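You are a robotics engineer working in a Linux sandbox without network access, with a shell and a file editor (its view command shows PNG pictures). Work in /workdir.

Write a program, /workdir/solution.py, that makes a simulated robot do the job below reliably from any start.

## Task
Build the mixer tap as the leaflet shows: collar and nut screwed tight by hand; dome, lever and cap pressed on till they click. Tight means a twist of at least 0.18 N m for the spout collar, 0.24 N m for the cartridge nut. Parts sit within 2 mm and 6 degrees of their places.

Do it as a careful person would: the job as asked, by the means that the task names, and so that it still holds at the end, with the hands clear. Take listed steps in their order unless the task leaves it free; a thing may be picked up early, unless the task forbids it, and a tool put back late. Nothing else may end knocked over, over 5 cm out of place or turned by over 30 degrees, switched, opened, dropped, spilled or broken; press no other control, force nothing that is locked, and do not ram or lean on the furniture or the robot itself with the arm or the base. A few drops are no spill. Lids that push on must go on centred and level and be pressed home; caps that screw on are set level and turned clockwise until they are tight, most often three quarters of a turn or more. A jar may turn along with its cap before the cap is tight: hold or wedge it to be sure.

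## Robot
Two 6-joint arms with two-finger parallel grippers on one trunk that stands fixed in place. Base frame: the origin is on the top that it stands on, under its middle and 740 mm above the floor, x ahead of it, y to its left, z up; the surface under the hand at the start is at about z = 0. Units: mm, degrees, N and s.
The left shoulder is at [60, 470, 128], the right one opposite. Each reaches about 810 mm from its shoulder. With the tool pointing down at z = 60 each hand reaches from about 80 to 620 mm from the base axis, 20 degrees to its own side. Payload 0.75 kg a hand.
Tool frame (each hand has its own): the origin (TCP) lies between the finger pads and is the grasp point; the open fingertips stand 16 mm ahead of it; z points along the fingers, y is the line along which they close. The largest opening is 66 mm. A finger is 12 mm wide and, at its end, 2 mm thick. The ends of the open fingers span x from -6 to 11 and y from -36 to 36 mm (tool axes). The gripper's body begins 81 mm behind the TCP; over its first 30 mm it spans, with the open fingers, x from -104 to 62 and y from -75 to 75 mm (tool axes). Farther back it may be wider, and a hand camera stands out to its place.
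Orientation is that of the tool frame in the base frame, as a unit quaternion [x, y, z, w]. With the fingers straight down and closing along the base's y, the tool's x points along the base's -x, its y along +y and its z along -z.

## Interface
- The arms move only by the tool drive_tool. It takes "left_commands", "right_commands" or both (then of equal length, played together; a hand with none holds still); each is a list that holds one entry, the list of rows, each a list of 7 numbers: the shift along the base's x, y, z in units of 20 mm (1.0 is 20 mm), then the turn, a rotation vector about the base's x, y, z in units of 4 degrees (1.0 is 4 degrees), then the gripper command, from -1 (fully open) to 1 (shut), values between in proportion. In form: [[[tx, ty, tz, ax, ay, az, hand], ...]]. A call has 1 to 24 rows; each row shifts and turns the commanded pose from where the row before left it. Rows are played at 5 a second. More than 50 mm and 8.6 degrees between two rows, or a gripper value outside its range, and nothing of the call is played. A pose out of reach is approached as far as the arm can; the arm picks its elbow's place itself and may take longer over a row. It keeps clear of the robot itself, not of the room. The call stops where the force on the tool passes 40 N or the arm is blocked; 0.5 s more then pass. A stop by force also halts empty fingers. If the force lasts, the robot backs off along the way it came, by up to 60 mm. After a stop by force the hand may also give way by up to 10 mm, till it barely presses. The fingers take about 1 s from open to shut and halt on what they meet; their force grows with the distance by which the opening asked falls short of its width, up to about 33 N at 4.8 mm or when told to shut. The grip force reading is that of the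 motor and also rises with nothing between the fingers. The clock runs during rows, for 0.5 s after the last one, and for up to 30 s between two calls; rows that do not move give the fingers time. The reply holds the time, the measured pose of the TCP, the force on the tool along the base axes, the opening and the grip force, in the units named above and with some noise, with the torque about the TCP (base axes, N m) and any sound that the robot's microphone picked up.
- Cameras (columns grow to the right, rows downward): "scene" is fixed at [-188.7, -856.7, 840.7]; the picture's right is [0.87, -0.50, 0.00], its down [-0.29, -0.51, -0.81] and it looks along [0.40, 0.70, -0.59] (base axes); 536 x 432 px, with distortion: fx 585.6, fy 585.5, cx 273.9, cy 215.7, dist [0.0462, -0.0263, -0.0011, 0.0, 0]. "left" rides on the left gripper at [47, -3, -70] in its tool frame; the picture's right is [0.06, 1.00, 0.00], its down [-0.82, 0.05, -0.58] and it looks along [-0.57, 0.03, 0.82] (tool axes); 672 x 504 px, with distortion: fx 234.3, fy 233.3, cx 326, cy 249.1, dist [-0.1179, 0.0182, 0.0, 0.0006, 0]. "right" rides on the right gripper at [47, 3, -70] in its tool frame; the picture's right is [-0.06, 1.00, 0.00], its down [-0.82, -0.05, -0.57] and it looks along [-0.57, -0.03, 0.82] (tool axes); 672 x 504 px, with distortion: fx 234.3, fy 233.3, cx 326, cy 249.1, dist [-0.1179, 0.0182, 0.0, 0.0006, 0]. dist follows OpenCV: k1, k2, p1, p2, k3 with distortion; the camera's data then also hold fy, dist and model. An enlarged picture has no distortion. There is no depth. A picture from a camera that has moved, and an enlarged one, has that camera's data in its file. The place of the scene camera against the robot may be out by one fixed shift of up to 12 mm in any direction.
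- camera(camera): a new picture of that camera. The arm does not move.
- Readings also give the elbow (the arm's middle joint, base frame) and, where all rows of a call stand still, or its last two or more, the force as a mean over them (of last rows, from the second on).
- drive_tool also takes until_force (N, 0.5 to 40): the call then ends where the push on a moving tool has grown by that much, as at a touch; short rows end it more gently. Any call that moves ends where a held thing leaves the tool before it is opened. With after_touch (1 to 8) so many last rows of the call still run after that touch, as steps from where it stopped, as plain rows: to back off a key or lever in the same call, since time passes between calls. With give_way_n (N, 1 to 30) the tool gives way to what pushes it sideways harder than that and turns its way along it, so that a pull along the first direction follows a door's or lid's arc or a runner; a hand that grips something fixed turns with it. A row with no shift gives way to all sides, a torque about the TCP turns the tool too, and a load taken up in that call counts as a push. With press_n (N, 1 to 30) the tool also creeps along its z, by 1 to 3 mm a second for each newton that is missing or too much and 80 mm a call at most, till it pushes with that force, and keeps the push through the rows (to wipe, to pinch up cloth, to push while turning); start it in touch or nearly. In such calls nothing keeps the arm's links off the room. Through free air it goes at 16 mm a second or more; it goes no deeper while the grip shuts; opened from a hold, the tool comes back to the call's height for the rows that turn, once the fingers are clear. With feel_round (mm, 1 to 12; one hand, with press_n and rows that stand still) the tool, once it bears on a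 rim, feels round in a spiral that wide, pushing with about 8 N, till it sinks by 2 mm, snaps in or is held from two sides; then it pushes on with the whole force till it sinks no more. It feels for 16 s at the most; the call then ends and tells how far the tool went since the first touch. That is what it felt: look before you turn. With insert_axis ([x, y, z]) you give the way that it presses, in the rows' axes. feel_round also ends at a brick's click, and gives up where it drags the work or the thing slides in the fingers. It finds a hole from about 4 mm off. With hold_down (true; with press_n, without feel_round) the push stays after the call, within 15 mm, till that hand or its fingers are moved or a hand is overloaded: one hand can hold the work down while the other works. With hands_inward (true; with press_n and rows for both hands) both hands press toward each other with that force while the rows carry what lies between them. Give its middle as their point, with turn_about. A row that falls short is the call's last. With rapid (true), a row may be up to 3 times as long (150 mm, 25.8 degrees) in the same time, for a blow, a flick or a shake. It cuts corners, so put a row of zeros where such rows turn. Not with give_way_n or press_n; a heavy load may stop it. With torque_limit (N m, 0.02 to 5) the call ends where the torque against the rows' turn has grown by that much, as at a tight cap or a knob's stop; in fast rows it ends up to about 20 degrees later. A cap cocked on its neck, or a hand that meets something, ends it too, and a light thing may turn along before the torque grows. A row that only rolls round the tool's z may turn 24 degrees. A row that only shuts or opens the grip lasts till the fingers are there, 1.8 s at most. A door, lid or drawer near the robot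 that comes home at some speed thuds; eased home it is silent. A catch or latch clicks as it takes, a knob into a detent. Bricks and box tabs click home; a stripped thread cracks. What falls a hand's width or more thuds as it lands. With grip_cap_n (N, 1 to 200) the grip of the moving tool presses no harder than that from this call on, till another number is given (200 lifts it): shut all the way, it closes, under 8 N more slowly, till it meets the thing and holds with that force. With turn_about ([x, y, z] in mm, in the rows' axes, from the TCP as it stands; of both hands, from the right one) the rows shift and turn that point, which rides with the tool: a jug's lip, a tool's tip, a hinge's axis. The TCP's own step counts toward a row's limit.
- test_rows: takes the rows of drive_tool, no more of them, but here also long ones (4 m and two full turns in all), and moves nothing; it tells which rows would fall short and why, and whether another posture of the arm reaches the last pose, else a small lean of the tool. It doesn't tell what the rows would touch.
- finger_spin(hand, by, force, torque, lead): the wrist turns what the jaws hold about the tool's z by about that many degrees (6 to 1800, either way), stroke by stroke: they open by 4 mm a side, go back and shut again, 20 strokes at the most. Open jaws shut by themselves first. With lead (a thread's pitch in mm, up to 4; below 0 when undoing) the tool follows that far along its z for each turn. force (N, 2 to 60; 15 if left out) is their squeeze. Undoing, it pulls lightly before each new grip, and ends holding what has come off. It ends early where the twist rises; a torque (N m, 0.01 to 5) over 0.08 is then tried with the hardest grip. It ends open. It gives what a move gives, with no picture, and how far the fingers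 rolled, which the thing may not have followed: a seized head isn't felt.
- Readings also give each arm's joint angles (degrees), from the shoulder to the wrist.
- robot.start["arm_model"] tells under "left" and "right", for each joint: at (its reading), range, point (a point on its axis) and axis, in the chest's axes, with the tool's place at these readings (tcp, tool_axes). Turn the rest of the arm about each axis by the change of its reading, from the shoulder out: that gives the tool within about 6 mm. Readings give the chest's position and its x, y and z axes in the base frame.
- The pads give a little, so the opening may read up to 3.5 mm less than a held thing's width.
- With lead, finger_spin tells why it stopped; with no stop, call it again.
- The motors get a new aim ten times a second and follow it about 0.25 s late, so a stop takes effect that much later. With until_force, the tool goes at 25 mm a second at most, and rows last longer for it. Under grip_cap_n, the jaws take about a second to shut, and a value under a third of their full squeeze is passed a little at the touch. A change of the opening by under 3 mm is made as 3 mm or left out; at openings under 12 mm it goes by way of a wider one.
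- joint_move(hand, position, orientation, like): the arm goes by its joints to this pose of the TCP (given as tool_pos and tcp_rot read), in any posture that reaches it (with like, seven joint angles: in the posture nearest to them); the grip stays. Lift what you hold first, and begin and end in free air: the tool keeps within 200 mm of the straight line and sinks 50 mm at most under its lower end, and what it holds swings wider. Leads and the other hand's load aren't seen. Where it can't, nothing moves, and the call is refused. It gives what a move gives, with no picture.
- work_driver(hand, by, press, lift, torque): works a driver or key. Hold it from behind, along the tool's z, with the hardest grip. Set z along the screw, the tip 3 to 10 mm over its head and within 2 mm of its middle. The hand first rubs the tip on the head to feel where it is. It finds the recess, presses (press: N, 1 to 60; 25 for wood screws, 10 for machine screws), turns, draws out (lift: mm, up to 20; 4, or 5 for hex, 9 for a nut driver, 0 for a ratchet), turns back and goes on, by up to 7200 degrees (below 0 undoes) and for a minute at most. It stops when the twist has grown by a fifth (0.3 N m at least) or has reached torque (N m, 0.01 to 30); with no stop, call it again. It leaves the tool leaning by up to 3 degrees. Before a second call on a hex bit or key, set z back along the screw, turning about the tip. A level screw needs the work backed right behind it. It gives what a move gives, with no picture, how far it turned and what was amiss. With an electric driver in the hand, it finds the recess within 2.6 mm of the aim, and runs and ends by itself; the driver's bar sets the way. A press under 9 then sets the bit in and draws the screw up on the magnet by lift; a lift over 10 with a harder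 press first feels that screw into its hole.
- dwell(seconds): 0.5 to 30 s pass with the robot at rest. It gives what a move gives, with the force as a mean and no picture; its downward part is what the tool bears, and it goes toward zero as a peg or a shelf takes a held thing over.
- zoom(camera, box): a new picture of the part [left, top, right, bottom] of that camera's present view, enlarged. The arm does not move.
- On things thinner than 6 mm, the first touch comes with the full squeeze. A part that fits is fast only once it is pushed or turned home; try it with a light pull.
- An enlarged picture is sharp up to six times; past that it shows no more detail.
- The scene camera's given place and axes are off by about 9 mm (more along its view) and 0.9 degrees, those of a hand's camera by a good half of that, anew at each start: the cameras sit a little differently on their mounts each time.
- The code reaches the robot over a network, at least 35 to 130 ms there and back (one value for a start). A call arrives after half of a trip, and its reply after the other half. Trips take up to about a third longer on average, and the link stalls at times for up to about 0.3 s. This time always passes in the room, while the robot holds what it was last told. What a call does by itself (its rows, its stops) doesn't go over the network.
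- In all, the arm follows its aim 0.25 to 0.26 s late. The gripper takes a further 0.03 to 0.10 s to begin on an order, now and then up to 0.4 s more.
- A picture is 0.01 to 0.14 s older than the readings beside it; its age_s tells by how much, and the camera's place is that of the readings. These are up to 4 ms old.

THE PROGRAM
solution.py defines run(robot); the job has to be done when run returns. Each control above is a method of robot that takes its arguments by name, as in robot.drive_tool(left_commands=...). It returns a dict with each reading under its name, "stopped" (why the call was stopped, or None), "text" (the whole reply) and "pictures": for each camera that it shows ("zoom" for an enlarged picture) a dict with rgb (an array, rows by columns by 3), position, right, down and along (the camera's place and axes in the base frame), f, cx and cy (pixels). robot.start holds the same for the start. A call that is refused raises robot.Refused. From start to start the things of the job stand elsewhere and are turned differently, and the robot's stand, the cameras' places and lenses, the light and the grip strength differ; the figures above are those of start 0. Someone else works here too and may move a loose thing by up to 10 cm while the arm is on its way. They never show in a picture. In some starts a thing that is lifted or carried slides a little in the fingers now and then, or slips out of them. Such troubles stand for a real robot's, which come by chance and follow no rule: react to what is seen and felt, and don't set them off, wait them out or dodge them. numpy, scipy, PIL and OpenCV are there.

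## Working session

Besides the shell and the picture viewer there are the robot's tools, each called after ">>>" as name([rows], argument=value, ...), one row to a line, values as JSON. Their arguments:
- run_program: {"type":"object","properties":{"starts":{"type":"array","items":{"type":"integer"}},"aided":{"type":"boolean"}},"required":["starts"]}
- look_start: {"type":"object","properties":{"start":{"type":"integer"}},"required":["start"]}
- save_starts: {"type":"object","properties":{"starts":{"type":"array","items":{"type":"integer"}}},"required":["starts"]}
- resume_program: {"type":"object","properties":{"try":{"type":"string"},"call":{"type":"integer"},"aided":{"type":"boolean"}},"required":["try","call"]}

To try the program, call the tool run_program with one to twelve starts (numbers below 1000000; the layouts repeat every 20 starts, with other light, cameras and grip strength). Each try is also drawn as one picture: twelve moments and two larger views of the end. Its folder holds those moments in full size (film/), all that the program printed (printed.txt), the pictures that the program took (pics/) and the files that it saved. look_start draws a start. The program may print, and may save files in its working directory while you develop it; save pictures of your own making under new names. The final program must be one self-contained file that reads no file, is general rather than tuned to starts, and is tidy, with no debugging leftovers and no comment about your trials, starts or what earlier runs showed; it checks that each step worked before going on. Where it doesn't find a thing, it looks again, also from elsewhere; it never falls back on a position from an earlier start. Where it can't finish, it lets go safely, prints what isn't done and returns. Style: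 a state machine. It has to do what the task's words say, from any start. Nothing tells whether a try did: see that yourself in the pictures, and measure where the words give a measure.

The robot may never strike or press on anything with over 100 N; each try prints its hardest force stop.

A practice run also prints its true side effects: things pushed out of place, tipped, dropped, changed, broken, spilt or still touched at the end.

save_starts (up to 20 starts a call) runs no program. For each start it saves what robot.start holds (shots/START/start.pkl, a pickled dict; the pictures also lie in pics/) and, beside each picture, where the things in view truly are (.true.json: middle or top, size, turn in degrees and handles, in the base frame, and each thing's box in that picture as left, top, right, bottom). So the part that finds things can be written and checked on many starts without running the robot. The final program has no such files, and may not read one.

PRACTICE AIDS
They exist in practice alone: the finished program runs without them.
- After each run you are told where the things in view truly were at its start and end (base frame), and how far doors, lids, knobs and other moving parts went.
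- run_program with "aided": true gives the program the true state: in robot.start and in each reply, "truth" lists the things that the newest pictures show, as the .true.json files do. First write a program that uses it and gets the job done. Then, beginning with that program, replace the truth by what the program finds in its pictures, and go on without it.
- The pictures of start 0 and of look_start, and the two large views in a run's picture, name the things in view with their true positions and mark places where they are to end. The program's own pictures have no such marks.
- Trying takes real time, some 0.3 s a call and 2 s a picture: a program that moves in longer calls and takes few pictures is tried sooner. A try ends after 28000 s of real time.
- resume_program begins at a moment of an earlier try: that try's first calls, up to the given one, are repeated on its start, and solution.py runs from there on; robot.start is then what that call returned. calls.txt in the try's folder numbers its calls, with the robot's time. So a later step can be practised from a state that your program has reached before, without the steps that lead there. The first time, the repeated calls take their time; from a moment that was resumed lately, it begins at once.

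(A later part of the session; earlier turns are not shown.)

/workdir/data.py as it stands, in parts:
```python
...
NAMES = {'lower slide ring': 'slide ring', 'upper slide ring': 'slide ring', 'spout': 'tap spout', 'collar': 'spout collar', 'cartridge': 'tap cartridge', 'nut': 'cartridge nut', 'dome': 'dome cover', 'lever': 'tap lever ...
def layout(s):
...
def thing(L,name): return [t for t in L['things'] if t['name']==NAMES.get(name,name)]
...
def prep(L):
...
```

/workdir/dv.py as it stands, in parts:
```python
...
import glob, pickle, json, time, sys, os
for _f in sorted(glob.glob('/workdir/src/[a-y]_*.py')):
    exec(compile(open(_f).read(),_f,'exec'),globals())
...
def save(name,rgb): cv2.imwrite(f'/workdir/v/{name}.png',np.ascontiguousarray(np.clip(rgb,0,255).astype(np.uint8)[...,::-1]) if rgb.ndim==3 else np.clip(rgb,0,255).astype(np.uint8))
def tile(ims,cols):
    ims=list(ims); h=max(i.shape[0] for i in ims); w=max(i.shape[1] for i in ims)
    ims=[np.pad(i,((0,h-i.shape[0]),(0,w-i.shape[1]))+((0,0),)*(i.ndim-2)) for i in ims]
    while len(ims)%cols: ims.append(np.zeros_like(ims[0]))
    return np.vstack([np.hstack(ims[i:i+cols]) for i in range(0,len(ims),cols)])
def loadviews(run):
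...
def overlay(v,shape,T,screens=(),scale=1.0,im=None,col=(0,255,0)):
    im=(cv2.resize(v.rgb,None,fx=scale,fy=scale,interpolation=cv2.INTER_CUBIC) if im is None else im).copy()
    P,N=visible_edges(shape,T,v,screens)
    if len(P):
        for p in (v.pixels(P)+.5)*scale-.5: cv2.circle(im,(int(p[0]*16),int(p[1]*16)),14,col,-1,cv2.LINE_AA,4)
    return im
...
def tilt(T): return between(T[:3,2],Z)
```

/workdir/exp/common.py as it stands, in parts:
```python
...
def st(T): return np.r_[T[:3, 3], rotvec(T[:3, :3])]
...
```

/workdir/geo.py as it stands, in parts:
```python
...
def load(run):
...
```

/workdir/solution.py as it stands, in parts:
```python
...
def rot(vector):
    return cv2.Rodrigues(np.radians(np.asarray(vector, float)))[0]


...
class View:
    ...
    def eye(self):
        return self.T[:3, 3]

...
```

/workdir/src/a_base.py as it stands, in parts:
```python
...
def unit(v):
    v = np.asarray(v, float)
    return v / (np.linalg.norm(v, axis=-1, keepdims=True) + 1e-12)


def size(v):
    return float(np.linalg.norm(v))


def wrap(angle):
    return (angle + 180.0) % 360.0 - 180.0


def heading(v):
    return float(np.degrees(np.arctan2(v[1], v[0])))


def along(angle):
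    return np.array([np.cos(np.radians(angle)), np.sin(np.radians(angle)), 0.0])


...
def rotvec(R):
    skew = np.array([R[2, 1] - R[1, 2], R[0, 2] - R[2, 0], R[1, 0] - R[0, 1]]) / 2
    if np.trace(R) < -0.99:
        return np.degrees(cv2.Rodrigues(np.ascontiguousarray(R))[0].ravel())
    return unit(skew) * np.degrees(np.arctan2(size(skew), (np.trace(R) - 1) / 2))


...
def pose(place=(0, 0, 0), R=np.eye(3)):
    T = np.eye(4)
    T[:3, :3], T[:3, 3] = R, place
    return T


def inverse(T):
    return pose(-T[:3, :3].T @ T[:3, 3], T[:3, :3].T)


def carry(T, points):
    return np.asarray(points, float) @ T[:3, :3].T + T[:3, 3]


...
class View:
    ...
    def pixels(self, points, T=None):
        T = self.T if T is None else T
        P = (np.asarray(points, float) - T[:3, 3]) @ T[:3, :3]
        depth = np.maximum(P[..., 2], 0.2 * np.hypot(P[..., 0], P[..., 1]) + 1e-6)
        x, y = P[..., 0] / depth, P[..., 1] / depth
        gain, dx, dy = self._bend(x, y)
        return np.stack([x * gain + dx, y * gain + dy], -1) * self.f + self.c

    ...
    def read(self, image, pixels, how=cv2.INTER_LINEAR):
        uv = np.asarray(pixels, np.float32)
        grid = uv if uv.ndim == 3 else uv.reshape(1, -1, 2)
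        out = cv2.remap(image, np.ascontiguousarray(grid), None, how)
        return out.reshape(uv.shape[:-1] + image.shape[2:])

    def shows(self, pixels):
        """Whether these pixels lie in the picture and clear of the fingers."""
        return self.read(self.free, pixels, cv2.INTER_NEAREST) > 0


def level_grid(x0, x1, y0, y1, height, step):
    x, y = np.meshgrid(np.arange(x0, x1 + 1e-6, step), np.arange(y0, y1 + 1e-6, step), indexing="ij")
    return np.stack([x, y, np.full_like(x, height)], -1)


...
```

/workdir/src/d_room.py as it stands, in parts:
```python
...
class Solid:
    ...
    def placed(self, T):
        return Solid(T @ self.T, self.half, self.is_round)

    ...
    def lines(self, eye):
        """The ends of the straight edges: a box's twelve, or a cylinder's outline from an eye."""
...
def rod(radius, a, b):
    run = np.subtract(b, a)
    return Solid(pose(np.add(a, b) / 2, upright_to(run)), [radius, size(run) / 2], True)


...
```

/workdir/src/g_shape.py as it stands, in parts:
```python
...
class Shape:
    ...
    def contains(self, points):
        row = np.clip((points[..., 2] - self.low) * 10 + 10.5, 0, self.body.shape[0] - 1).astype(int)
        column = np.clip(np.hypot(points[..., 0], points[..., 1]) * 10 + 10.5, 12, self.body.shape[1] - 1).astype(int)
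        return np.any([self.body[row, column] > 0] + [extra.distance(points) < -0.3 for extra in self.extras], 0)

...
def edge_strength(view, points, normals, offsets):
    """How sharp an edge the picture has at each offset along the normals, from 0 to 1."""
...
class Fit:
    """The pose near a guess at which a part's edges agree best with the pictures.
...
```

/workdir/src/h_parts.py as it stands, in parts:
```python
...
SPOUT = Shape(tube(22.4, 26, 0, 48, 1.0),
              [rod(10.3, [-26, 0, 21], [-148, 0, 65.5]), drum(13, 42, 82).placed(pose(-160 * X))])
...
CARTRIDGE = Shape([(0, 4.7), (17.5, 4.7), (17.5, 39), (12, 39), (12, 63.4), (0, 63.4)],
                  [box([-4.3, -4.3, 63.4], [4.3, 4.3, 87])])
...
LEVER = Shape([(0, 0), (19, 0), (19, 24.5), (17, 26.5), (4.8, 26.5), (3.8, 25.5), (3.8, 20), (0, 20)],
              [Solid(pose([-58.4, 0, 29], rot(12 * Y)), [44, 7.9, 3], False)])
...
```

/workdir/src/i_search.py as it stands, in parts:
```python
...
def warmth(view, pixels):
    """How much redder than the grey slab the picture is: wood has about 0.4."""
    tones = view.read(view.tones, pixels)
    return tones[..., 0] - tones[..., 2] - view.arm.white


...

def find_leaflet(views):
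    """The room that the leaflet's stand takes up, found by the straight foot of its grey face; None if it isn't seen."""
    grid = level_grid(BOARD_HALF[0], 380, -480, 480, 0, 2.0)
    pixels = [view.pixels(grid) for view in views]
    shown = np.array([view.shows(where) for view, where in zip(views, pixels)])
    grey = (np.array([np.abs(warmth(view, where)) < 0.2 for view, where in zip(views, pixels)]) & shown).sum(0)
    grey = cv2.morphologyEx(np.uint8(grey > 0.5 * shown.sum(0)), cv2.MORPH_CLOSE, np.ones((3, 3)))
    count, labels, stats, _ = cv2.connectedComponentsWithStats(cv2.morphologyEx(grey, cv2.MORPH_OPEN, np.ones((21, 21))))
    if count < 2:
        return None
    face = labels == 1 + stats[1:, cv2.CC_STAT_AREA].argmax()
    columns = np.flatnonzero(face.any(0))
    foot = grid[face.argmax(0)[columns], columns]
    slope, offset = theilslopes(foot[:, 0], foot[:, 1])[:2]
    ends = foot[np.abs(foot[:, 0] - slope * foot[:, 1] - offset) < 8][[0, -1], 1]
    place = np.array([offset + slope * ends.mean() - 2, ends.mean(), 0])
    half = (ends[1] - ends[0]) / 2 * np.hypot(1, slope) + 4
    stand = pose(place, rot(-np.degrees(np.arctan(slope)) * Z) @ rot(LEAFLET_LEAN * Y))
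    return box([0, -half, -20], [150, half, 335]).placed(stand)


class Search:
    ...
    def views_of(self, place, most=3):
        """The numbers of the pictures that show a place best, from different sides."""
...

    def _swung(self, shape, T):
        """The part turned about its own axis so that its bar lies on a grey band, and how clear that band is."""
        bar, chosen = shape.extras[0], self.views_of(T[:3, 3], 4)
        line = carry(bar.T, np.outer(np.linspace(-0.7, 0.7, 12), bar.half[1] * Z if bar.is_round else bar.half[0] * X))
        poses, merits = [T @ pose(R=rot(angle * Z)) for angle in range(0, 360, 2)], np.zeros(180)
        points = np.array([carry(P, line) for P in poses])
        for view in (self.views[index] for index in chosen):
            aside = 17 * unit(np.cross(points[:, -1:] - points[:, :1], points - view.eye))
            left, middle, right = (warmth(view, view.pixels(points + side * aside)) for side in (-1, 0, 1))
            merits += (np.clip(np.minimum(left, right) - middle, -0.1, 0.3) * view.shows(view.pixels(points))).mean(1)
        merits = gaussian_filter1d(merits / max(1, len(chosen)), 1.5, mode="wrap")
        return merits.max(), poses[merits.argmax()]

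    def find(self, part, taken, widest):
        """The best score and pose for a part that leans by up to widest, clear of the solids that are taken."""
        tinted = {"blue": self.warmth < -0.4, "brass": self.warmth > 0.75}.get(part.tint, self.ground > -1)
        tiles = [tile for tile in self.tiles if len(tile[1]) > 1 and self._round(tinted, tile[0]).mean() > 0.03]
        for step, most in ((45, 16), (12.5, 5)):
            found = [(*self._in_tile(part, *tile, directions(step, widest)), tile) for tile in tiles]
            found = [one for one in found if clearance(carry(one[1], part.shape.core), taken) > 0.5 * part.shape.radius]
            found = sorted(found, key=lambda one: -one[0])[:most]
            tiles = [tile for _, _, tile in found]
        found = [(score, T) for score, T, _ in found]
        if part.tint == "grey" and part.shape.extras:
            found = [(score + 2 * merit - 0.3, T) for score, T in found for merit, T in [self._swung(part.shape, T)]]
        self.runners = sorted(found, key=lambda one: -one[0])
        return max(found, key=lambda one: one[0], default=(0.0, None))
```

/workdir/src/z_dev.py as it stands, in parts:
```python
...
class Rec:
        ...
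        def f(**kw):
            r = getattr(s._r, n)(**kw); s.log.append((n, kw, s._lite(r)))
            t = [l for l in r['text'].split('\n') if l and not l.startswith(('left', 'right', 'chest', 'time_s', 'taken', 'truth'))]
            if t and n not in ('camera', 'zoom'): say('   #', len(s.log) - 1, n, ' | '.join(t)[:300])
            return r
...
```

View /workdir/v/m.png

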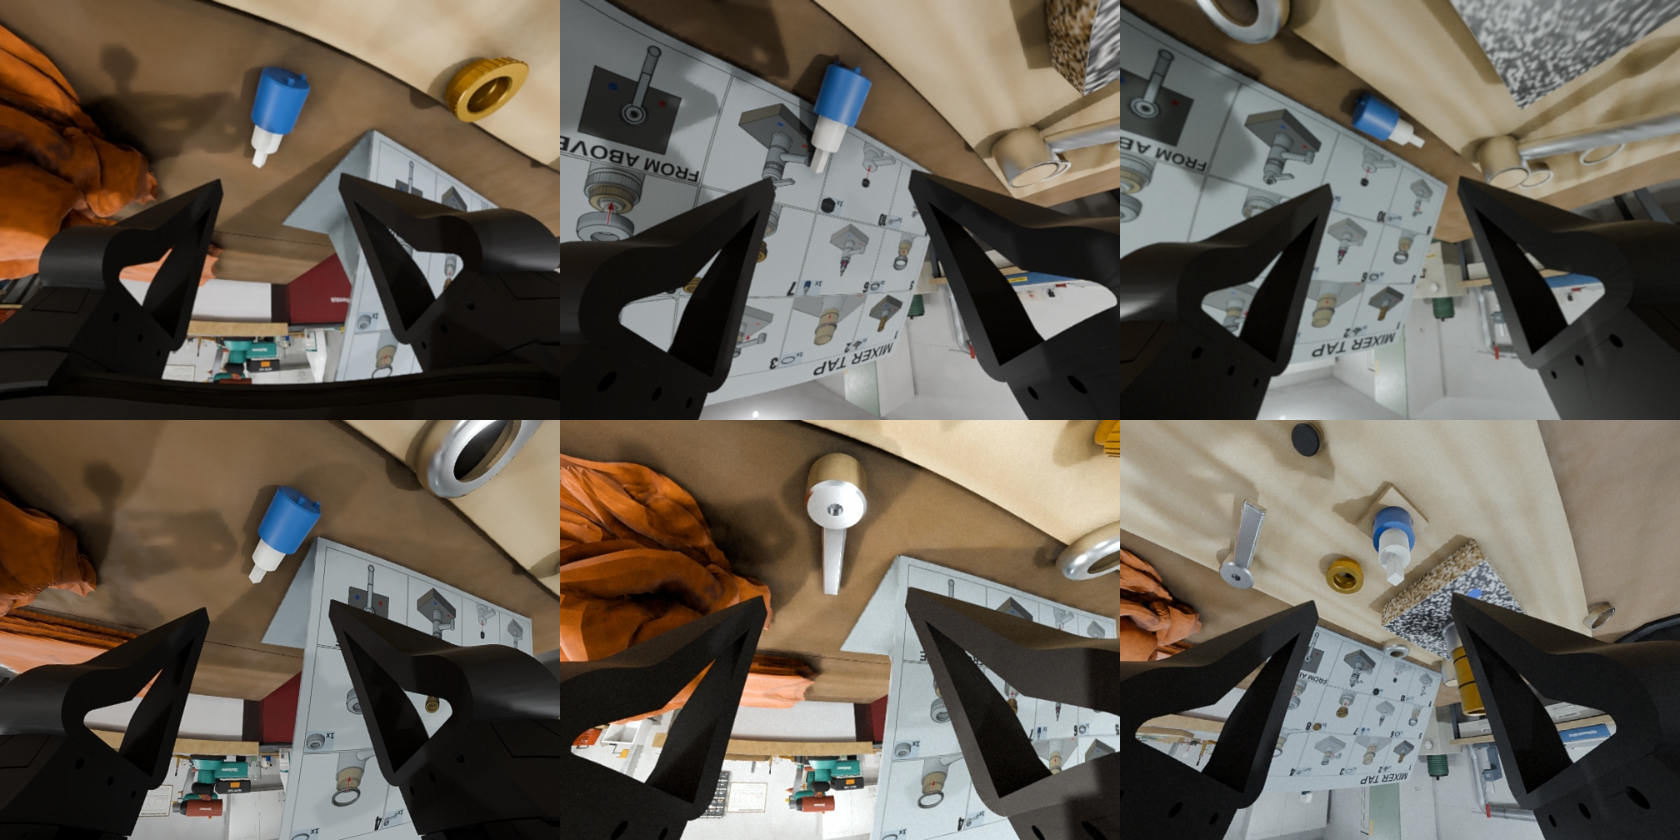

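```bash
cd /workdir && for f in e2 e3 e4 e5 e7 e8 e9; do echo "#### $f"; cat exp/$f.py; done; for r in 026 024; do echo == $r; grep -v "miss\b" runs/${r}_start0/log.txt | cut -c1-190 | tail -60; done
```

```text
#### e2
RESUME='/workdir/runs/010_start0/ck_survey.pkl'
def main(rig):
    part = rig.parts[0]; arm = take(rig, part); goal = hover(arm, part); watch(arm, part); checkpoint(rig, 'ring_over')
    arm.glide(goal(part.entry + 4), 3); ok = arm.settle(goal(part.entry + 4), arm.held[:3, 3], 0.7); tell(arm, f'hover {ok}', part)
    for z in (158, 150, 125, 98):
        arm.glide(goal(z), 2.5, learn=False); tell(arm, f'down {z}', part)
        if z in (158, 98): watch(arm, part, False)
    let_go(arm, part); watch(arm, None, False); checkpoint(rig, 'ring1')
#### e3
RESUME='/workdir/runs/011_start0/ck_ring1.pkl'
def main(rig):
    rig.parts[0].T = rig.parts[0].at(90); rig.solids[rig.parts[0].name] = rig.parts[0].solids()
    withdraw(rig.arms[0]); park(rig.arms[1])
    part = rig.parts[1]; arm = take(rig, part); say('lag', lag(arm), arm.command(arm.q) - arm.q); goal = hover(arm, part); say('lag', lag(arm), arm.command(arm.q) - arm.q)
    watch(arm, part); checkpoint(rig, 'spout_over')
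    arm.glide(goal(part.entry + 4), 3); ok = arm.settle(goal(part.entry + 4), arm.held[:3, 3], 0.7); tell(arm, f'hover {ok}', part)
    for z in (157, 145, 130, 115, 100, 90):
        arm.glide(goal(z), 2.5, learn=False); tell(arm, f'down {z}', part)
        if z in (157, 90): watch(arm, part, False)
    in_hand(arm, part); checkpoint(rig, 'spout_down')
#### e4
RESUME='/workdir/runs/013_start0/ck_spout_down.pkl'
def main(rig):
    arm = rig.arms[0]; let_go(arm, rig.parts[1]); watch(arm, rig.parts[1], False) if 0 else None
    part = rig.parts[2]; arm = take(rig, part, park=False) if 0 else take(rig, part); goal = hover(arm, part)
    descend_to(arm, part, goal, (157, 147)); let_go(arm, part); watch(arm, None, False); checkpoint(rig, 'ring2')
    part = rig.parts[3]; arm = take(rig, part, leans=[30]); goal = hover(arm, part, 45); checkpoint(rig, 'collar_over')
    descend_to(arm, part, goal, (157, 150, 144)); in_hand(arm, part); watch(arm, part, False); checkpoint(rig, 'collar_on')
    for k in range(6): twist(arm, part, 15)
    in_hand(arm, part); watch(arm, part, False); checkpoint(rig, 'collar_90')
#### e5
RESUME='/workdir/runs/014_start0/ck_collar_90.pkl'
def main(rig):
    part = rig.parts[3]; arm = rig.arms[0]; b = bearing(arm, np.zeros(3)); z = 153; lean = 32
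    arm.trim[:] = [0, -0.25, 0.3, 0, 0, 0]; park(arm.other)
    for k in range(16):
        arm.set_jaws(OPEN, rest=2)
        swing(arm, part, z, yaw_of(arm.tool), b + 50, lean, rest=1)
        arm.set_jaws(0, rest=3); arm.held = inverse(arm.tool) @ part.at(z); tell(arm, 'closed', part)
        ok = swing(arm, part, z, b + 50, b - 50, lean, 2, torque_limit=0.25)
        v = arm.close_up(frame_for(COLLAR, part.at(z), 8))
        f = Fit(COLLAR, [v], part.at(z), (1, 1, 1.5, 1, 1, .1), screens=[drum(21.5, 90, 163)]); say('  collar', f.T[:3, 3], round(f.score, 2), [(t['centre'], t['yaw']) for t in truth(rig, 'spout collar')])
        z = max(148, z - 0.5)
        if not ok: break
    checkpoint(rig, 'collar_stop'); a = yaw_of(arm.tool)
    if a < b - 10:
        arm.set_jaws(OPEN, rest=2); swing(arm, part, z, a, b + 30, lean, rest=1); arm.set_jaws(0, rest=3); a = yaw_of(arm.tool)
    for k in range(20):
        swing(arm, part, z, a - 2 * k, a - 2 * k - 2, lean, 1, rest=1, ease=False)
#### e7
RESUME='/workdir/runs/020_start0/ck_cart_down.pkl'
def main(rig):
    arm = rig.arms[1]; part = rig.parts[4]
    arm.glide(part.at(116) @ inverse(arm.held), 3); let_go(arm, part); part.T = part.at(113.5); rig.solids[part.name] = part.solids(); park(arm.other)
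    part = rig.parts[5]; arm = take(rig, part, arms=[arm]); goal = hover(arm, part); checkpoint(rig, 'nut_over')
    arm.glide(goal(190), 5, rest=0)
    enter(arm, part, goal, 177)
    for z in (162, 156, 150):
        arm.glide(goal(z), 3); tell(arm, f'down {z}', part)
    in_hand(arm, part); tr(rig, 'cartridge nut', 'tap cartridge'); checkpoint(rig, 'nut_on')
    b = bearing(arm, np.zeros(3)); lean = 22; z = 156; arm.trim[:] = 0
    for k in range(14):
        arm.jaws = part.width + 15
        swing(arm, part, z, yaw_of(arm.tool), b + 58, lean, rest=1, wait=1)
        arm.set_jaws(0, rest=2); say('closed', carry(arm.tool, PAD), arm.reads('contact_force'), arm.reads('opening'))
        follow_tap(rig, arm.picture()); tr(rig, 'cartridge nut')
        ok = wind(arm, -116, 2 if k < 3 else 0, rest=0, torque_limit=0.25)
        if not ok: break
    checkpoint(rig, 'nut_stop')
    v = arm.close_up(frame_for(NUT, part.at(z), 8)); f = Fit(NUT, [v], part.at(153), (1, 1, 1.5, 1, 1, .1)); say('  nut', f.T[:3, 3], round(f.score, 2)); tr(rig, 'cartridge nut', 'tap cartridge', 'tap body')
#### e8
def main(rig):
    arm = rig.arms[1]; arm.take_command()
    c0 = np.array([20., 0, 70, 0, 70, 20]); c = arm.chain.joints(arm.aim, arm.q)
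    arm.send([c + s * (c0 - c) for s in eased(8)], rest=3)
    for j, v in enumerate((3., 3., 3., 6., 6., 6.)):
        for sign in (1, -1, 1, -1):
            e = np.eye(6)[j] * sign * v * (-1 if j in (1, 2) else 1); c = arm.chain.joints(arm.aim, arm.q)
            arm.send([c + e * k for k in range(1, 5)], rest=0); q1 = arm.q; t1 = rig.reading['time_s']
            rig.call('dwell', seconds=0.5); q2 = arm.q; t2 = rig.reading['time_s']
            rig.call('dwell', seconds=1.0); q3 = arm.q; c1 = arm.chain.joints(arm.aim, arm.q)
            say('J', j + 1, sign, 'residual/v (s)', np.round(np.array([(q2 - q1)[j], (q3 - q2)[j]]) / (5 * e[j]), 4), 'deg', (q2 - q1), 'lag', round((c1 - q3)[j], 2), round(t2 - t1, 2))
#### e9
RESUME='/workdir/runs/021_start0/ck_nut_on.pkl'
def main(rig):
    arm = rig.arms[1]; part = rig.parts[5]
    w = Winder(arm, part, 157); say('half', w.half)
    try: w.screw()
    except Setback as e: say(e)
    arm.held = inverse(arm.tool) @ part.at(153); let_go(arm, part); follow_tap(rig, arm.picture()); tr(rig, 'cartridge nut', 'tap body', 'tap spout'); checkpoint(rig, 'nut_done')
    part = rig.parts[6]; arm = take(rig, part, arms=[arm]); goal = hover(arm, part); checkpoint(rig, 'dome_over')
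    arm.glide(goal(188), 5, rest=0); enter(arm, part, goal, 175)
    for z in (165, 160): arm.glide(goal(z), 3); tell(arm, f'down {z}', part)
    in_hand(arm, part); tr(rig, 'dome cover'); checkpoint(rig, 'dome_on')
    press(arm, part, (5, 10, 15, 20, 25, 30, 0)); in_hand(arm, part); tr(rig, 'dome cover', 'tap body'); checkpoint(rig, 'dome_pressed')
== 026
down 188     38 part [ -0.     0.01 186.57  -0.49   0.03  -0.08] F [ 3.2  6.  -0.1] M [-0.03  0.05 -0.01] open 37.2 33.0
down 183     39 part [ -0.08  -0.15 184.89   0.17  -0.16  -0.18] F [2.6 5.3 2.8] M [-0.08  0.04 -0.03] open 37.2 32.4
  column [-0.82  0.    0.35] 0.37 348
in hand lever [ 0.35  0.14 -0.33 -0.14 -0.03  0.24] 0.54 157
   truth tap lever [([323.0, -9.0, 206.0], -90.0, 1, [185.0, 227.0])]
CHECKPOINT lever_on call 280 time 654.6 real 223
press 5      41 part [ -0.39  -0.01 185.01   0.33   0.05  -0.45] F [-2.4 -4.1  1.4] M [ 0.15 -0.06 -0.01] open 37.2 33.0
press 10     42 part [ -0.34  -0.17 184.98   0.39  -0.1   -0.36] F [-0.7  1.3  5.8] M [ 0.2  -0.07  0.06] open 37.2 32.8
press 15     43 part [ -0.34  -0.19 184.79   0.27   0.04  -0.37] F [-1.8 -1.5 14. ] M [ 0.09 -0.09  0.05] open 37.2 32.6
press 20     44 part [ -0.5   -0.58 184.81   0.63  -0.06  -0.77] F [ 2.8  5.3 16.6] M [ 0.   -0.04 -0.03] open 37.2 32.7
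press 0      45 part [  0.52  -0.28 185.32   0.26  -0.11  -0.59] F [0.3 1.1 0.3] M [-0.07  0.09 -0.02] open 37.2 33.3
  column [ 0.68 -0.44  0.36] 0.36 343
in hand lever [-0.05 -0.03 -0.01  0.01 -0.28  0.02] 0.54 157
   truth tap lever [([324.0, -9.0, 206.0], -90.0, 1, [185.0, 227.0])]
   truth tap body [([366.0, -8.0, 87.0], -89.0, 0, [12.0, 163.0])]
thumb 10 [ -0.16   0.16 210.39] F [ 0.5  1.7 12.4] M [ 0.08 -0.02 -0.04] 12.4
   # 60 drive_tool heard: snap
thumb 20 [ -0.18  -0.1  209.36] F [ 3.2  5.3 24.8] M [-0.12 -0.03 -0.01] 12.4
thumb 25 [ -0.06   0.45 209.24] F [-1.5 -0.6 22.5] M [ 0.06 -0.13  0.  ] 12.4
thumb 30 [ -0.44  -0.11 209.38] F [ 5.1  7.7 27.9] M [-0.04 -0.03  0.  ] 12.4
thumb 0 [ -0.3    0.04 209.65] F [-0.2  2.4  2.9] M [ 0.   -0.03  0.01] 12.4
   tap moved [ 0.22 -0.31] 0.01 tilt [ 0.24 -0.04] dz 0.09
   truth tap lever [([324.0, -10.0, 205.0], -89.0, 0, [184.0, 225.0])]
   truth tap body [([366.0, -8.0, 87.0], -89.0, 0, [12.0, 163.0])]
CHECKPOINT lever_done call 306 time 695.7 real 416
plan cap right -54.822239354955784 29.99990642613532 2.6
examine cap [ 0.56  0.29 -0.23 -0.1  -0.    0.  ] 0.62 72
closed       80 part [ -40.76 -256.37   23.77   -0.1    -0.01   -1.16] F [-0.4 -1.1  5.7] M [ 0.01  0.04 -0.04] open 17.4 33.4
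lifted       81 part [ -40.2  -256.45   43.54   -0.17    0.06   -1.  ] F [ 0.6  1.9 -1.6] M [ 0.1  -0.01  0.01] open 17.4 33.2
in hand cap [-0.31 -0.12 -0.47  0.08 -0.   -0.04] 0.66 33
turn 108.64400175831916
over         85 part [ -1.2    0.29 228.75  -0.26  -0.02 108.48] F [-3.8 -3.6 -1.8] M [ 0.11 -0.1  -0.05] open 17.4 32.5
   tap moved [-0.2  -0.47] 0.09 tilt [ 0.4  -0.09] dz -0.07
  column [0. 0. 0.] 0.0 0
in hand cap [ 0.09  0.02 -0.08 -0.13 -0.45  0.07] 0.63 34
CHECKPOINT cap_over call 327 time 738.4 real 525
hover True   99 part [  0.51   0.26 217.     0.12   0.58 108.53] F [1.6 1.9 2.2] M [-0.06  0.11 -0.01] open 17.4 33.3
entered      100 part [  0.45   0.87 214.12   0.11  -0.22 108.58] F [2.3 3.5 6.5] M [-0.08  0.04  0.01] open 17.4 33.5
  column [0. 0. 0.] 0.0 0
in hand cap [ 0.23  0.08 -0.31 -0.07  0.28  0.03] 0.64 34
   truth lever cap [([367.0, -7.0, 216.0], 20.0, 0, [209.0, 223.0])]
press 4      102 part [  0.13  -0.18 211.74   0.04   0.17 108.8 ] F [0.4 3.  6.6] M [-0.02 -0.04  0.  ] open 17.4 32.7
press 8      103 part [ -0.18  -0.95 211.87   0.04   0.34 108.63] F [1.5 0.9 7.6] M [-0.07  0.03 -0.01] open 17.4 33.4
   # 104 drive_tool heard: snap
press 12     104 part [ -0.11  -0.54 210.66   0.11   0.68 109.  ] F [-2.8 -5.2 13.8] M [ 0.09 -0.18 -0.01] open 17.4 33.1
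press 0      105 part [  0.64   0.92 210.94   0.1    0.15 108.88] F [2.7 2.6 2.8] M [-0.25  0.06  0.  ] open 17.4 33.3
  column [0. 0. 0.] 0.0 0
in hand cap [-0.   -0.08  0.02  0.24  0.55 -0.13] 0.63 33
   truth lever cap [([367.0, -6.0, 213.0], 20.0, 1, [205.0, 220.0])]
   truth tap lever [([325.0, -8.0, 205.0], -88.0, 1, [184.0, 227.0])]
CHECKPOINT cap_on call 346 time 761.5 real 629
thumb 10 [ -0.67  -0.43 218.69] F [ 3.2  4.6 10.4] M [-0.04  0.04  0.02] 5.0
thumb 20 [ -0.75  -0.58 218.6 ] F [-0.6 -0.2 12.6] M [ 0.06 -0.08  0.  ] 5.0
thumb 25 [ -0.77  -0.98 218.81] F [ 0.7  3.6 22.3] M [-0.02 -0.15 -0.02] 5.0
thumb 0 [  0.09   0.95 219.29] F [-2.2 -1.5  1.9] M [-0.04  0.    0.01] 5.0
   tap moved [0.14 0.45] -0.1 tilt [ 0.22 -0.03] dz -0.22
   truth tap lever [([324.0, -10.0, 205.0], -88.0, 0, [184.0, 225.0])]
   truth lever cap [([366.0, -8.0, 212.0], 21.0, 0, [205.0, 220.0])]
   truth tap body [([366.0, -8.0, 87.0], -89.0, 0, [12.0, 163.0])]
real 716 cpu 20 {'drive_tool': 672, 'n_drive_tool': 110, 'zoom': 15, 'n_zoom': 10, 'camera': 5, 'n_camera': 4}
== 024
   regrip 46 58 [-0.51 -0.16  0.2 ] bias [ 4.05  0.27 -1.73] home [ 5.78 -3.98]
   closed [  0.09  -0.21 172.56] [ 0.4 -0.2  8.6] 39.7
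   turned -115.9 [ -1.4   -0.91 172.02] F [-3.3 -6.   0. ] M [ 0.23 -0.16  0.07]
   tap moved [0.75 0.7 ] 0.06 tilt [ 0.11 -0.02] dz -0.02
   regrip 52 58 [-0.68 -1.63 -0.35] bias [ 4.09 -0.38 -1.97] home [ 6.53 -3.27]
   regrip 53 58 [-1.   -0.79  2.29] bias [ 4.09 -0.38 -1.97] home [ 6.53 -3.27]
   regrip 54 58 [-0.41  0.13  4.63] bias [ 4.09 -0.38 -1.97] home [ 6.53 -3.27]
   closed [ -0.3   -0.74 171.2 ] [-3.1 -3.2 -3.1] 39.7
   turned -116.1 [ -1.21  -1.21 170.54] F [-1.9 -4.9  0.2] M [ 0.21 -0.12  0.05]
   tap moved [0.45 0.98] 0.13 tilt [ 0.1  -0.03] dz 0.08
   regrip 61 58 [-0.84 -0.45  0.33] bias [ 3.82 -0.   -1.74] home [ 6.99 -2.27]
   closed [ -0.48   0.43 171.97] [-0.8 -1.4  5.3] 39.9
   turned -114.9 [ -2.69   0.06 171.71] F [-3.  -4.9 -0.2] M [0.23 0.01 0.22]
   tap moved [ 0.29 -0.27] 0.05 tilt [ 0.11 -0.03] dz -0.01
   regrip 67 58 [1.22 0.36 0.97] bias [ 4.88  0.06 -1.06] home [ 7.28 -2.54]
   closed [ -0.41  -0.   171.3 ] [-4.6 -3.6  0. ] 39.9
   # 69 drive_tool stopped in row 4 (right hand): the torque grew by the amount asked; the commanded pose is now the measured one
   turned -5.0 [ -0.04  -0.93 171.37] F [-2.  -1.8 -2.6] M [ 0.13 -0.34 -0.33]
   tighten 1 -0.2 F [4.7 4.1 0.4] M [-0.2   0.45  0.39] J6 3.02
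   tighten 2 -2.1 F [6.2 5.  1.3] M [-0.18  0.33  0.55] J6 4.13
   tighten 3 -4.2 F [6.8 5.7 3.2] M [-0.16  0.24  0.69] J6 5.02
opened       74 tool [  -0.3    -0.41  189.4  -129.82   98.34   22.47] F [-0.5  0.5 -1.6] M [ 0.08 -0.07 -0.04] open 56.9 0.0
   tap moved [0.4  0.58] 0.16 tilt [0.14 0.02] dz 0.01
   truth cartridge nut [([363.0, -14.0, 164.0], 8.0, 0, [153.0, 175.0])]
   truth tap body [([363.0, -14.0, 87.0], -90.0, 0, [12.0, 163.0])]
   truth tap spout [([288.0, -11.0, 136.0], -92.0, 1, [92.0, 180.0])]
CHECKPOINT nut_done call 347 time 837.4 real 1162
plan dome right 0.6627481089992528 20.000001324830443 3.7
examine dome [ 0.3   0.09 -0.93 -0.48  1.13 -0.01] 0.58 109
closed       86 part [ 125.07 -195.4    11.07   -0.48    1.13   -0.28] F [-1.3 -1.1  4.1] M [-0.09 -0.1  -0.01] open 50.4 32.6
lifted       87 part [ 125.91 -195.13   27.17   -0.72    1.34   -0.18] F [ 1.5  0.1 -3. ] M [ 0.02 -0.12  0.02] open 50.4 32.6
in hand dome [-0.42  0.68 -1.01 -0.49 -0.45  0.19] 0.5 103
turn 52.80983154441072
over         90 part [ -0.43   1.54 226.83  -0.49  -1.22  54.59] F [ 0.2 -1.2  1.9] M [-0.06  0.05 -0.03] open 50.4 32.4
   tap moved [-0.47 -0.13] 0.01 tilt [ 0.12 -0.06] dz 0.07
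  column [ 0.13 -0.58 -0.42] 0.27 49
in hand dome [ 0.04 -0.07 -0.12  0.18  0.01 -0.07] 0.46 103
CHECKPOINT dome_over call 363 time 874.8 real 1320
hover True   106 part [  0.08   0.37 177.21  -0.45  -1.37  54.3 ] F [2.9 3.6 0.4] M [-0.13  0.11  0.  ] open 50.4 32.2
entered      107 part [ -0.37   0.01 168.95  -0.5   -1.27  54.36] F [2.4 4.3 0.8] M [-0.15  0.08 -0.04] open 50.4 32.9
down 165     108 part [ -0.07  -0.42 165.15   0.01  -0.12  52.79] F [-2.2 -2.4 -2.2] M [ 0.08 -0.09  0.  ] open 50.4 32.3
down 160     109 part [  0.59   0.67 164.5    0.43  -0.6   52.77] F [-0.3 -0.2 11.5] M [-0.29  0.1  -0.01] open 50.4 32.5
  column [ 1.09 -0.16 -0.32] 0.45 17
in hand dome [ 0.95  0.19  0.82 -0.56  3.84  0.14] 0.49 97
   truth dome cover [([363.0, -13.0, 174.0], -47.0, 1, [164.0, 185.0])]
CHECKPOINT dome_on call 381 time 900.1 real 1446
press 5      111 part [ -0.32  -0.76 163.57  -1.05   3.17  52.82] F [3.1 4.5 6.6] M [-0.04  0.05  0.  ] open 50.4 32.4
press 10     112 part [ -0.64  -1.03 163.49  -1.12   3.31  52.82] F [ 1.5  1.4 11.3] M [ 0.07 -0.16  0.  ] open 50.4 32.3
   # 113 drive_tool heard: snap
press 15     113 part [ -0.38  -0.53 162.38  -1.06   3.29  52.74] F [ 6.5  8.5 18.7] M [-0.06  0.06  0.05] open 50.4 32.7
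press 20     114 part [ -0.49  -0.73 162.21  -1.04   3.41  52.55] F [ 6.   9.7 22.5] M [ 0.26 -0.07  0.  ] open 50.4 32.7
press 25     115 part [ -2.13  -2.8  158.51  -1.1    4.61  51.86] F [ 5.1  7.1 23.5] M [ 0.26 -0.12 -0.16] open 50.2 32.3
press 30     116 part [ -2.75  -3.89 158.68  -1.13   4.65  51.85] F [11.4 16.6 24.2] M [ 0.21  0.15 -0.16] open 50.2 32.0
press 0      117 part [ -2.01  -2.36 159.03  -1.1    4.19  52.61] F [-0.4 -2.  -9.3] M [0.04 0.63 0.2 ] open 50.2 31.8
  column [ 0.68 -1.79 -0.  ] 0.42 19
in hand dome [-2.7   0.08 -0.49  0.38  5.51 -0.26] 0.45 88
   truth dome cover [([363.0, -14.0, 173.0], -46.0, 0, [163.0, 184.0])]
   truth tap body [([363.0, -14.0, 88.0], -89.0, 0, [12.0, 163.0])]
CHECKPOINT dome_pressed call 389 time 911.5 real 1557
real 1557 cpu 18 {'drive_tool': 1513, 'n_drive_tool': 100, 'camera': 18, 'n_camera': 13, 'zoom': 9, 'n_zoom': 5}
```

```bash
cd /workdir && ls /tmp/pin*.pkl /tmp/cand*.pkl | wc -l; cat > t27.py <<'EOF'
exec(open('/workdir/data.py').read())
ims=[]
for s in range(20):
    L=layout(s); prep(L); v,w,c=L['close']['tap cartridge'][0]; T=pickle.load(open(f'/tmp/pin{s}.pkl','rb'))['cartridge']
    g=level_grid(-22,22,-22,22,39,0.25); ims.append(v.read(v.rgb,v.pixels(carry(T,g))))
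log,Vs,S=loadviews('020_start0')
save('m',tile(ims,7))
print([(n,v.i,v.opening,v.rgb.shape) for n,v in Vs.items()])
EOF
python t27.py
```

```text
40
[(257, 2, 65.9, (504, 672, 3)), (259, 4, 65.9, (504, 672, 3)), (262, 7, 65.9, (506, 672, 3)), (273, 17, 22.5, (506, 672, 3)), (276, 20, 22.5, (504, 672, 3)), (277, 21, 22.5, (506, 672, 3)), (279, 23, 65.9, (506, 672, 3)), (290, 33, 22.5, (506, 672, 3)), (291, 34, 65.9, (506, 672, 3))]
```

View /workdir/v/m.png

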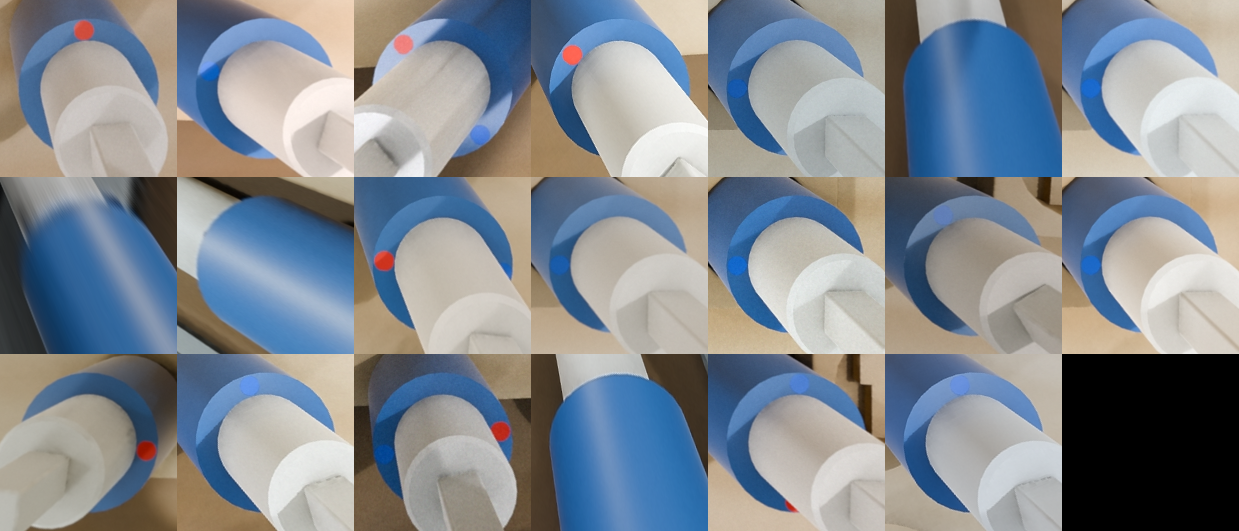

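```bash
cd /workdir && python - <<'EOF'
import re
s=open('src/i_search.py').read()
a=s.index("    def _swung(self, shape, T):"); b=s.index("    def find(self, part, taken, widest):")
s=s[:a]+s[b:]
s=s.replace('''            found = [(score + 2 * merit - 0.3, T) for score, T in found for merit, T in [self._swung(part.shape, T)]]
        self.runners = sorted(found, key=lambda one: -one[0])
''','''            swings = [swung(part.shape, T, [self.views[k] for k in self.views_of(T[:3, 3], 4)]) for _, T in found]
            found = [(score + 2 * merit - 0.3, T) for (score, _), (merit, T) in zip(found, swings)]
        say('    runners', part.name, [(round(float(a), 2), U[:3, 3].round().tolist()) for a, U in sorted(found, key=lambda one: -one[0])[:3]])
''')
s=s.replace('''def find_leaflet(views):''','''def swung(shape, T, views):
    """A part turned about its own axis so that its bar lies on a grey band, and how clear that band is."""
    bar = shape.extras[0]
    line = carry(bar.T, np.outer(np.linspace(-0.7, 0.7, 12), bar.half[1] * Z if bar.is_round else bar.half[0] * X))
    poses, merits = [T @ pose(R=rot(angle * Z)) for angle in range(0, 360, 2)], np.zeros(180)
    points = np.array([carry(P, line) for P in poses])
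    for view in views:
        aside = 17 * unit(np.cross(points[:, -1:] - points[:, :1], points - view.eye))
        left, middle, right = (warmth(view, view.pixels(points + side * aside)) for side in (-1, 0, 1))
        merits += (np.clip(np.minimum(left, right) - middle, -0.1, 0.3) * view.shows(view.pixels(points))).mean(1)
    merits = gaussian_filter1d(merits / max(1, len(views)), 1.5, mode="wrap")
    return merits.max(), poses[merits.argmax()]


def keyed(T, view):
    """The cartridge turned about its own axis so that its red dot lies toward its -x; None if no dot shows."""
    shoulder = np.array([[r * along(angle) + 39 * Z for r in (13.7, 14.7, 15.7)] for angle in range(0, 360, 2)])
    pixels, rays = view.pixels(carry(T, shoulder)), unit(carry(inverse(T), view.eye) - shoulder)
    hidden = CARTRIDGE.contains(shoulder[..., None, :] + rays[..., None, :] * np.linspace(1, 60, 40)[:, None]).any(-1)
    shown = (view.shows(pixels) & ~hidden).all(1)
    red, green, blue = gaussian_filter1d(view.read(view.tones, pixels).mean(1), 2, 0, mode="wrap").T
    merits = np.zeros(180)
    for tint, half_turns in ((blue - green, 0), ((red - green) / 3, 1)):
        spot = np.where(shown, tint - np.maximum(np.roll(tint, 9), np.roll(tint, -9)), 0)
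        merits += np.roll(np.maximum(spot, 0), 90 * half_turns)
    say('    key', 2 * merits.argmax(), round(merits.max(), 3), 'next', round(np.roll(merits, -merits.argmax())[10:-10].max(), 3))
    return T @ pose(R=rot(2 * merits.argmax() * Z)) if merits.max() > 0.08 else None


def find_leaflet(views):''')
open('src/i_search.py','w').write(s)
EOF
grep -q "^say" dv.py || sed -i 's/^for _f in sorted/say=lambda *a:None\nfor _f in sorted/' dv.py
cat > t28.py <<'EOF'
exec(open('/workdir/data.py').read())
def say(*a): print(*a,end=' ')
for s in range(20):
    L=layout(s); prep(L); v,w,c=L['close']['tap cartridge'][0]; P=pickle.load(open(f'/tmp/pin{s}.pkl','rb')); T=P['cartridge']; t=thing(L,'cartridge')[0]
    print(s,end=' '); K=keyed(T,v); print('err',None if K is None else round(wrap(heading(K[:3,0])-t['yaw']),1),end=' | ')
    for name,shape in (('spout',SPOUT),('lever',LEVER)):
        if name not in P: continue
        v,w,c=L['close'][NAMES[name]][0]; t=thing(L,name)[0]
        m,T=swung(shape,P[name],[w]); f=Fit(shape,[v],T,(.7,.7,.7,1.5,1.5,3),L['fixed'])
        print(name,round(m,2),'swing',round(wrap(heading(T[:3,0])-90-t['yaw']),1),'fit',round(f.score,2),round(wrap(heading(f.T[:3,0])-90-t['yaw']),1),'tilt',round(tilt(f.T)-t['tilt'],1),'d',round(size(carry(f.T,shape.middle)-c),1),end=' | ')
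    print()
EOF
export OMP_NUM_THREADS=1 OPENBLAS_NUM_THREADS=1; python t28.py
```

```text
0     key 4 0.326 next 0.013 err -1.0 | lever 0.25 swing -0.0 fit 0.51 0.4 tilt 0.3 d 1.0 | 
1     key 256 0.142 next 0.006 err 3.2 | lever 0.24 swing -0.8 fit 0.53 0.4 tilt 0.5 d 0.7 | 
2     key 40 0.422 next 0.163 err -0.0 | lever 0.28 swing -0.5 fit 0.52 0.1 tilt 0.8 d 2.1 | 
3     key 54 0.338 next 0.012 err 0.8 | lever 0.27 swing -0.0 fit 0.58 0.4 tilt 0.3 d 0.7 | 
4     key 270 0.145 next 0.012 err 0.0 | spout 0.26 swing -0.7 fit 0.53 -2.1 tilt -0.4 d 3.7 | lever 0.23 swing 0.0 fit 0.56 0.4 tilt 1.0 d 1.9 | 
5     key 0 0.0 next 0.0 err None | lever 0.28 swing 0.1 fit 0.55 -0.4 tilt 1.5 d 2.3 | 
6     key 270 0.145 next 0.009 err 0.0 | spout 0.25 swing -2.0 fit 0.52 -1.7 tilt -0.7 d 4.2 | lever 0.23 swing -0.6 fit 0.52 0.3 tilt 0.5 d 0.8 | 
7     key 0 0.0 next 0.0 err None | spout 0.27 swing -2.1 fit 0.52 -2.5 tilt -0.3 d 5.2 | lever 0.27 swing -0.1 fit 0.56 0.2 tilt 0.6 d 0.9 | 
8     key 0 0.0 next 0.0 err None | lever 0.27 swing 1.3 fit 0.51 0.4 tilt 0.3 d 1.4 | 
9     key 86 0.459 next 0.028 err 1.7 | lever 0.29 swing -0.1 fit 0.56 -0.1 tilt 0.6 d 0.8 | 
10     key 270 0.152 next 0.001 err 0.0 | lever 0.22 swing -0.7 fit 0.5 0.2 tilt 0.7 d 1.4 | 
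11     key 270 0.174 next 0.017 err 0.0 | spout 0.26 swing 0.0 fit 0.53 -2.2 tilt 0.4 d 4.2 | lever 0.29 swing 1.0 fit 0.59 0.2 tilt -0.4 d 1.4 | 
12     key 212 0.115 next 0.013 err 0.7 | lever 0.25 swing -0.9 fit 0.53 0.5 tilt 0.8 d 1.3 | 
13     key 270 0.176 next 0.005 err 0.0 | spout 0.26 swing -0.4 fit 0.5 -1.3 tilt -1.0 d 4.0 | lever 0.23 swing 0.8 fit 0.54 0.3 tilt 0.4 d 1.0 | 
14     key 262 0.474 next 0.004 err 0.5 | lever 0.22 swing -0.0 fit 0.54 0.4 tilt 0.6 d 1.9 | 
15     key 196 0.135 next 0.016 err -0.7 | lever 0.26 swing 0.0 fit 0.56 0.1 tilt 1.1 d 2.8 | 
16     key 282 0.586 next 0.123 err 0.9 | spout 0.26 swing 0.0 fit 0.54 -2.0 tilt -0.1 d 3.6 | lever 0.28 swing -0.1 fit 0.54 0.4 tilt 0.4 d 1.1 | 
17     key 0 0.0 next 0.0 err None | lever 0.29 swing 0.0 fit 0.58 0.2 tilt 1.0 d 2.2 | 
18     key 176 0.117 next 0.01 err -2.0 | spout 0.26 swing -2.1 fit 0.52 -2.0 tilt 0.5 d 4.1 | lever 0.24 swing -0.8 fit 0.54 -0.7 tilt 1.8 d 2.8 | 
19     key 192 0.113 next 0.018 err -1.9 | lever 0.23 swing -0.1 fit 0.56 0.4 tilt 0.7 d 0.8 | 
```

```bash
cd /workdir && cat > t29.py <<'EOF'
exec(open('/workdir/data.py').read())
ims=[]
for s in (4,13):
    L=layout(s); prep(L); P=pickle.load(open(f'/tmp/pin{s}.pkl','rb')); v,w,c=L['close']['tap spout'][0]; t=thing(L,'spout')[0]
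    m,T=swung(SPOUT,P['spout'],[w]); f=Fit(SPOUT,[v],T,(.7,.7,.7,1.5,1.5,3),L['fixed']); print(t, st(f.T) if 0 else (f.T[:3,3],rotvec(f.T[:3,:3])))
    ims.append(overlay(v,SPOUT,f.T,scale=1.2))
save('m',tile(ims,2))
EOF
python t29.py
```

```text
{'name': 'tap spout', 'centre': [416.0, 155.0, 52.0], 'size': [52.0, 200.0, 84.0], 'yaw': -90.0, 'tilt': 2, 'foot_top_z': [7.0, 98.0], 'c': array([ 46., 170.,  52.])} (array([121.03, 170.42,  13.79]), array([ 1.6 , -0.06, -2.09]))
{'name': 'tap spout', 'centre': [416.0, 155.0, 52.0], 'size': [52.0, 200.0, 84.0], 'yaw': -90.0, 'tilt': 2, 'foot_top_z': [7.0, 98.0], 'c': array([ 46., 170.,  52.])} (array([122.02, 169.94,  11.91]), array([ 0.49,  0.89, -1.32]))
```

View /workdir/v/m.png

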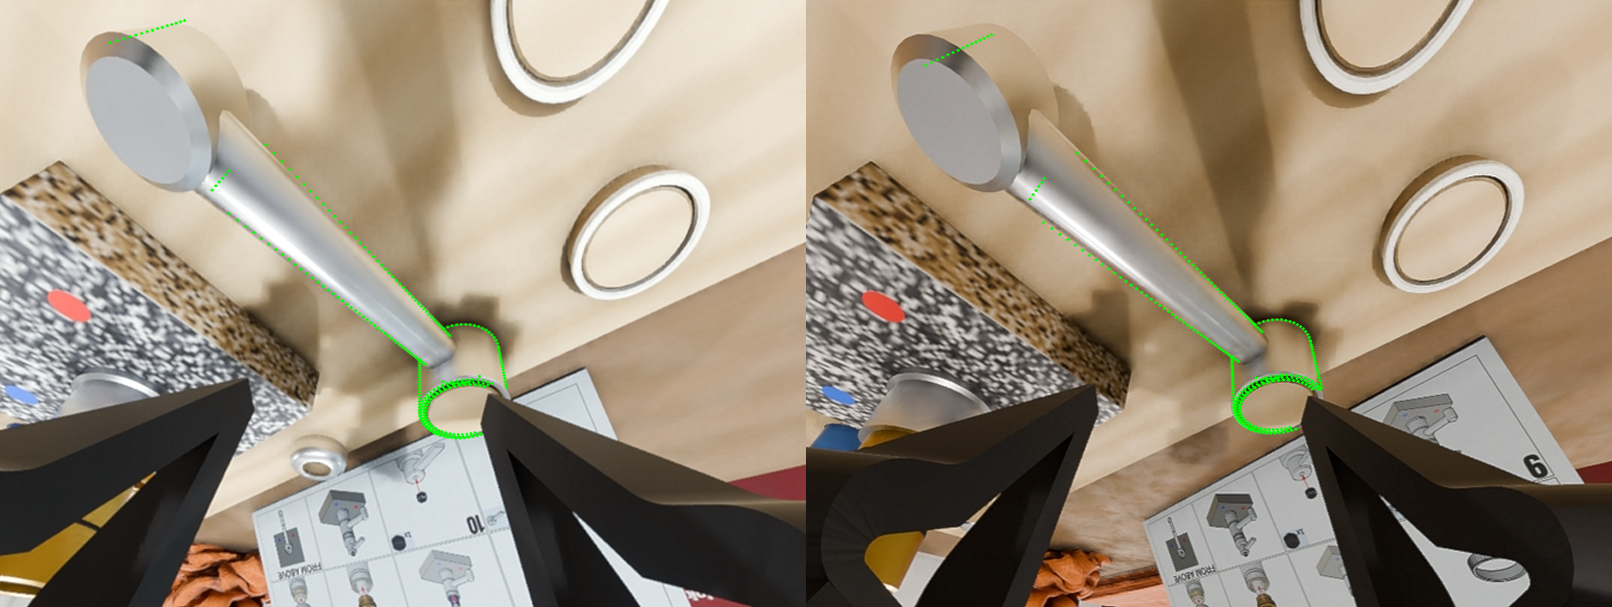

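```bash
cd /workdir && cat > t30.py <<'EOF'
exec(open('/workdir/data.py').read())
from scipy.optimize import minimize
views=[]
for s in (4,6,7,11,13,16,18):
    L=layout(s); prep(L); v,w,c=L['close']['tap spout'][0]
    T=pose([120,c[1],12.6],rot(-1.7*Y)); 
    views+= [(x,T) for x in [v]+L['over'][4:]+L['survey'][:6]]
def score(points,normals,v):
    ok=v.shows(v.pixels(points))
    if ok.sum()<4: return 0
    e=edge_strength(v,points[ok],normals[ok],np.array([-.3,0,.3])); return e.mean()*ok.mean()
def tube_(x):
    so=rod(x[0],[-30,0,x[1]],[-140,0,x[2]]); t=0
    for v,T in views:
        for a,b in so.placed(T).lines(v.eye):
            P=a+np.outer(np.linspace(0,1,20),b-a); t+=score(P,unit(np.cross(b-a,v.eye-P)),v)
    return -t/len(views)
def circ(x):
    t=0; A=np.arange(0,360,10)
    for v,T in views:
        P=carry(T,[[x[0],0,x[1]]+x[2]*along(a) for a in A]); t+=score(P,unit(np.cross([along(a+90) for a in A],v.eye-P)),v)
    return -t/len(views)
for f,xs in ((tube_,[[10.3,22.5,62.6],[10,21,66],[11,23,66]]),(circ,[[-160,84,11.5],[-160,81.5,14],[-160,44,14]])):
    for x in xs:
        r=minimize(f,x,method='Nelder-Mead',options=dict(initial_simplex=np.array(x)+np.vstack([np.zeros(3),np.eye(3)*1.0]),maxfev=70)); print(f.__name__,x,r.x,round(r.fun,3),flush=True)
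EOF
export OMP_NUM_THREADS=1 OPENBLAS_NUM_THREADS=1; python t30.py
```

```text
tube_ [10.3, 22.5, 62.6] [10.66 22.57 61.98] -1.041
tube_ [10, 21, 66] [10.66 22.52 62.03] -1.041
tube_ [11, 23, 66] [ 9.88 22.96 65.91] -0.963
circ [-160, 84, 11.5] [-159.81   83.53   10.49] -0.391
circ [-160, 81.5, 14] [-159.64   79.46   13.46] -0.386
circ [-160, 44, 14] [-159.56   46.82   13.23] -0.261
```

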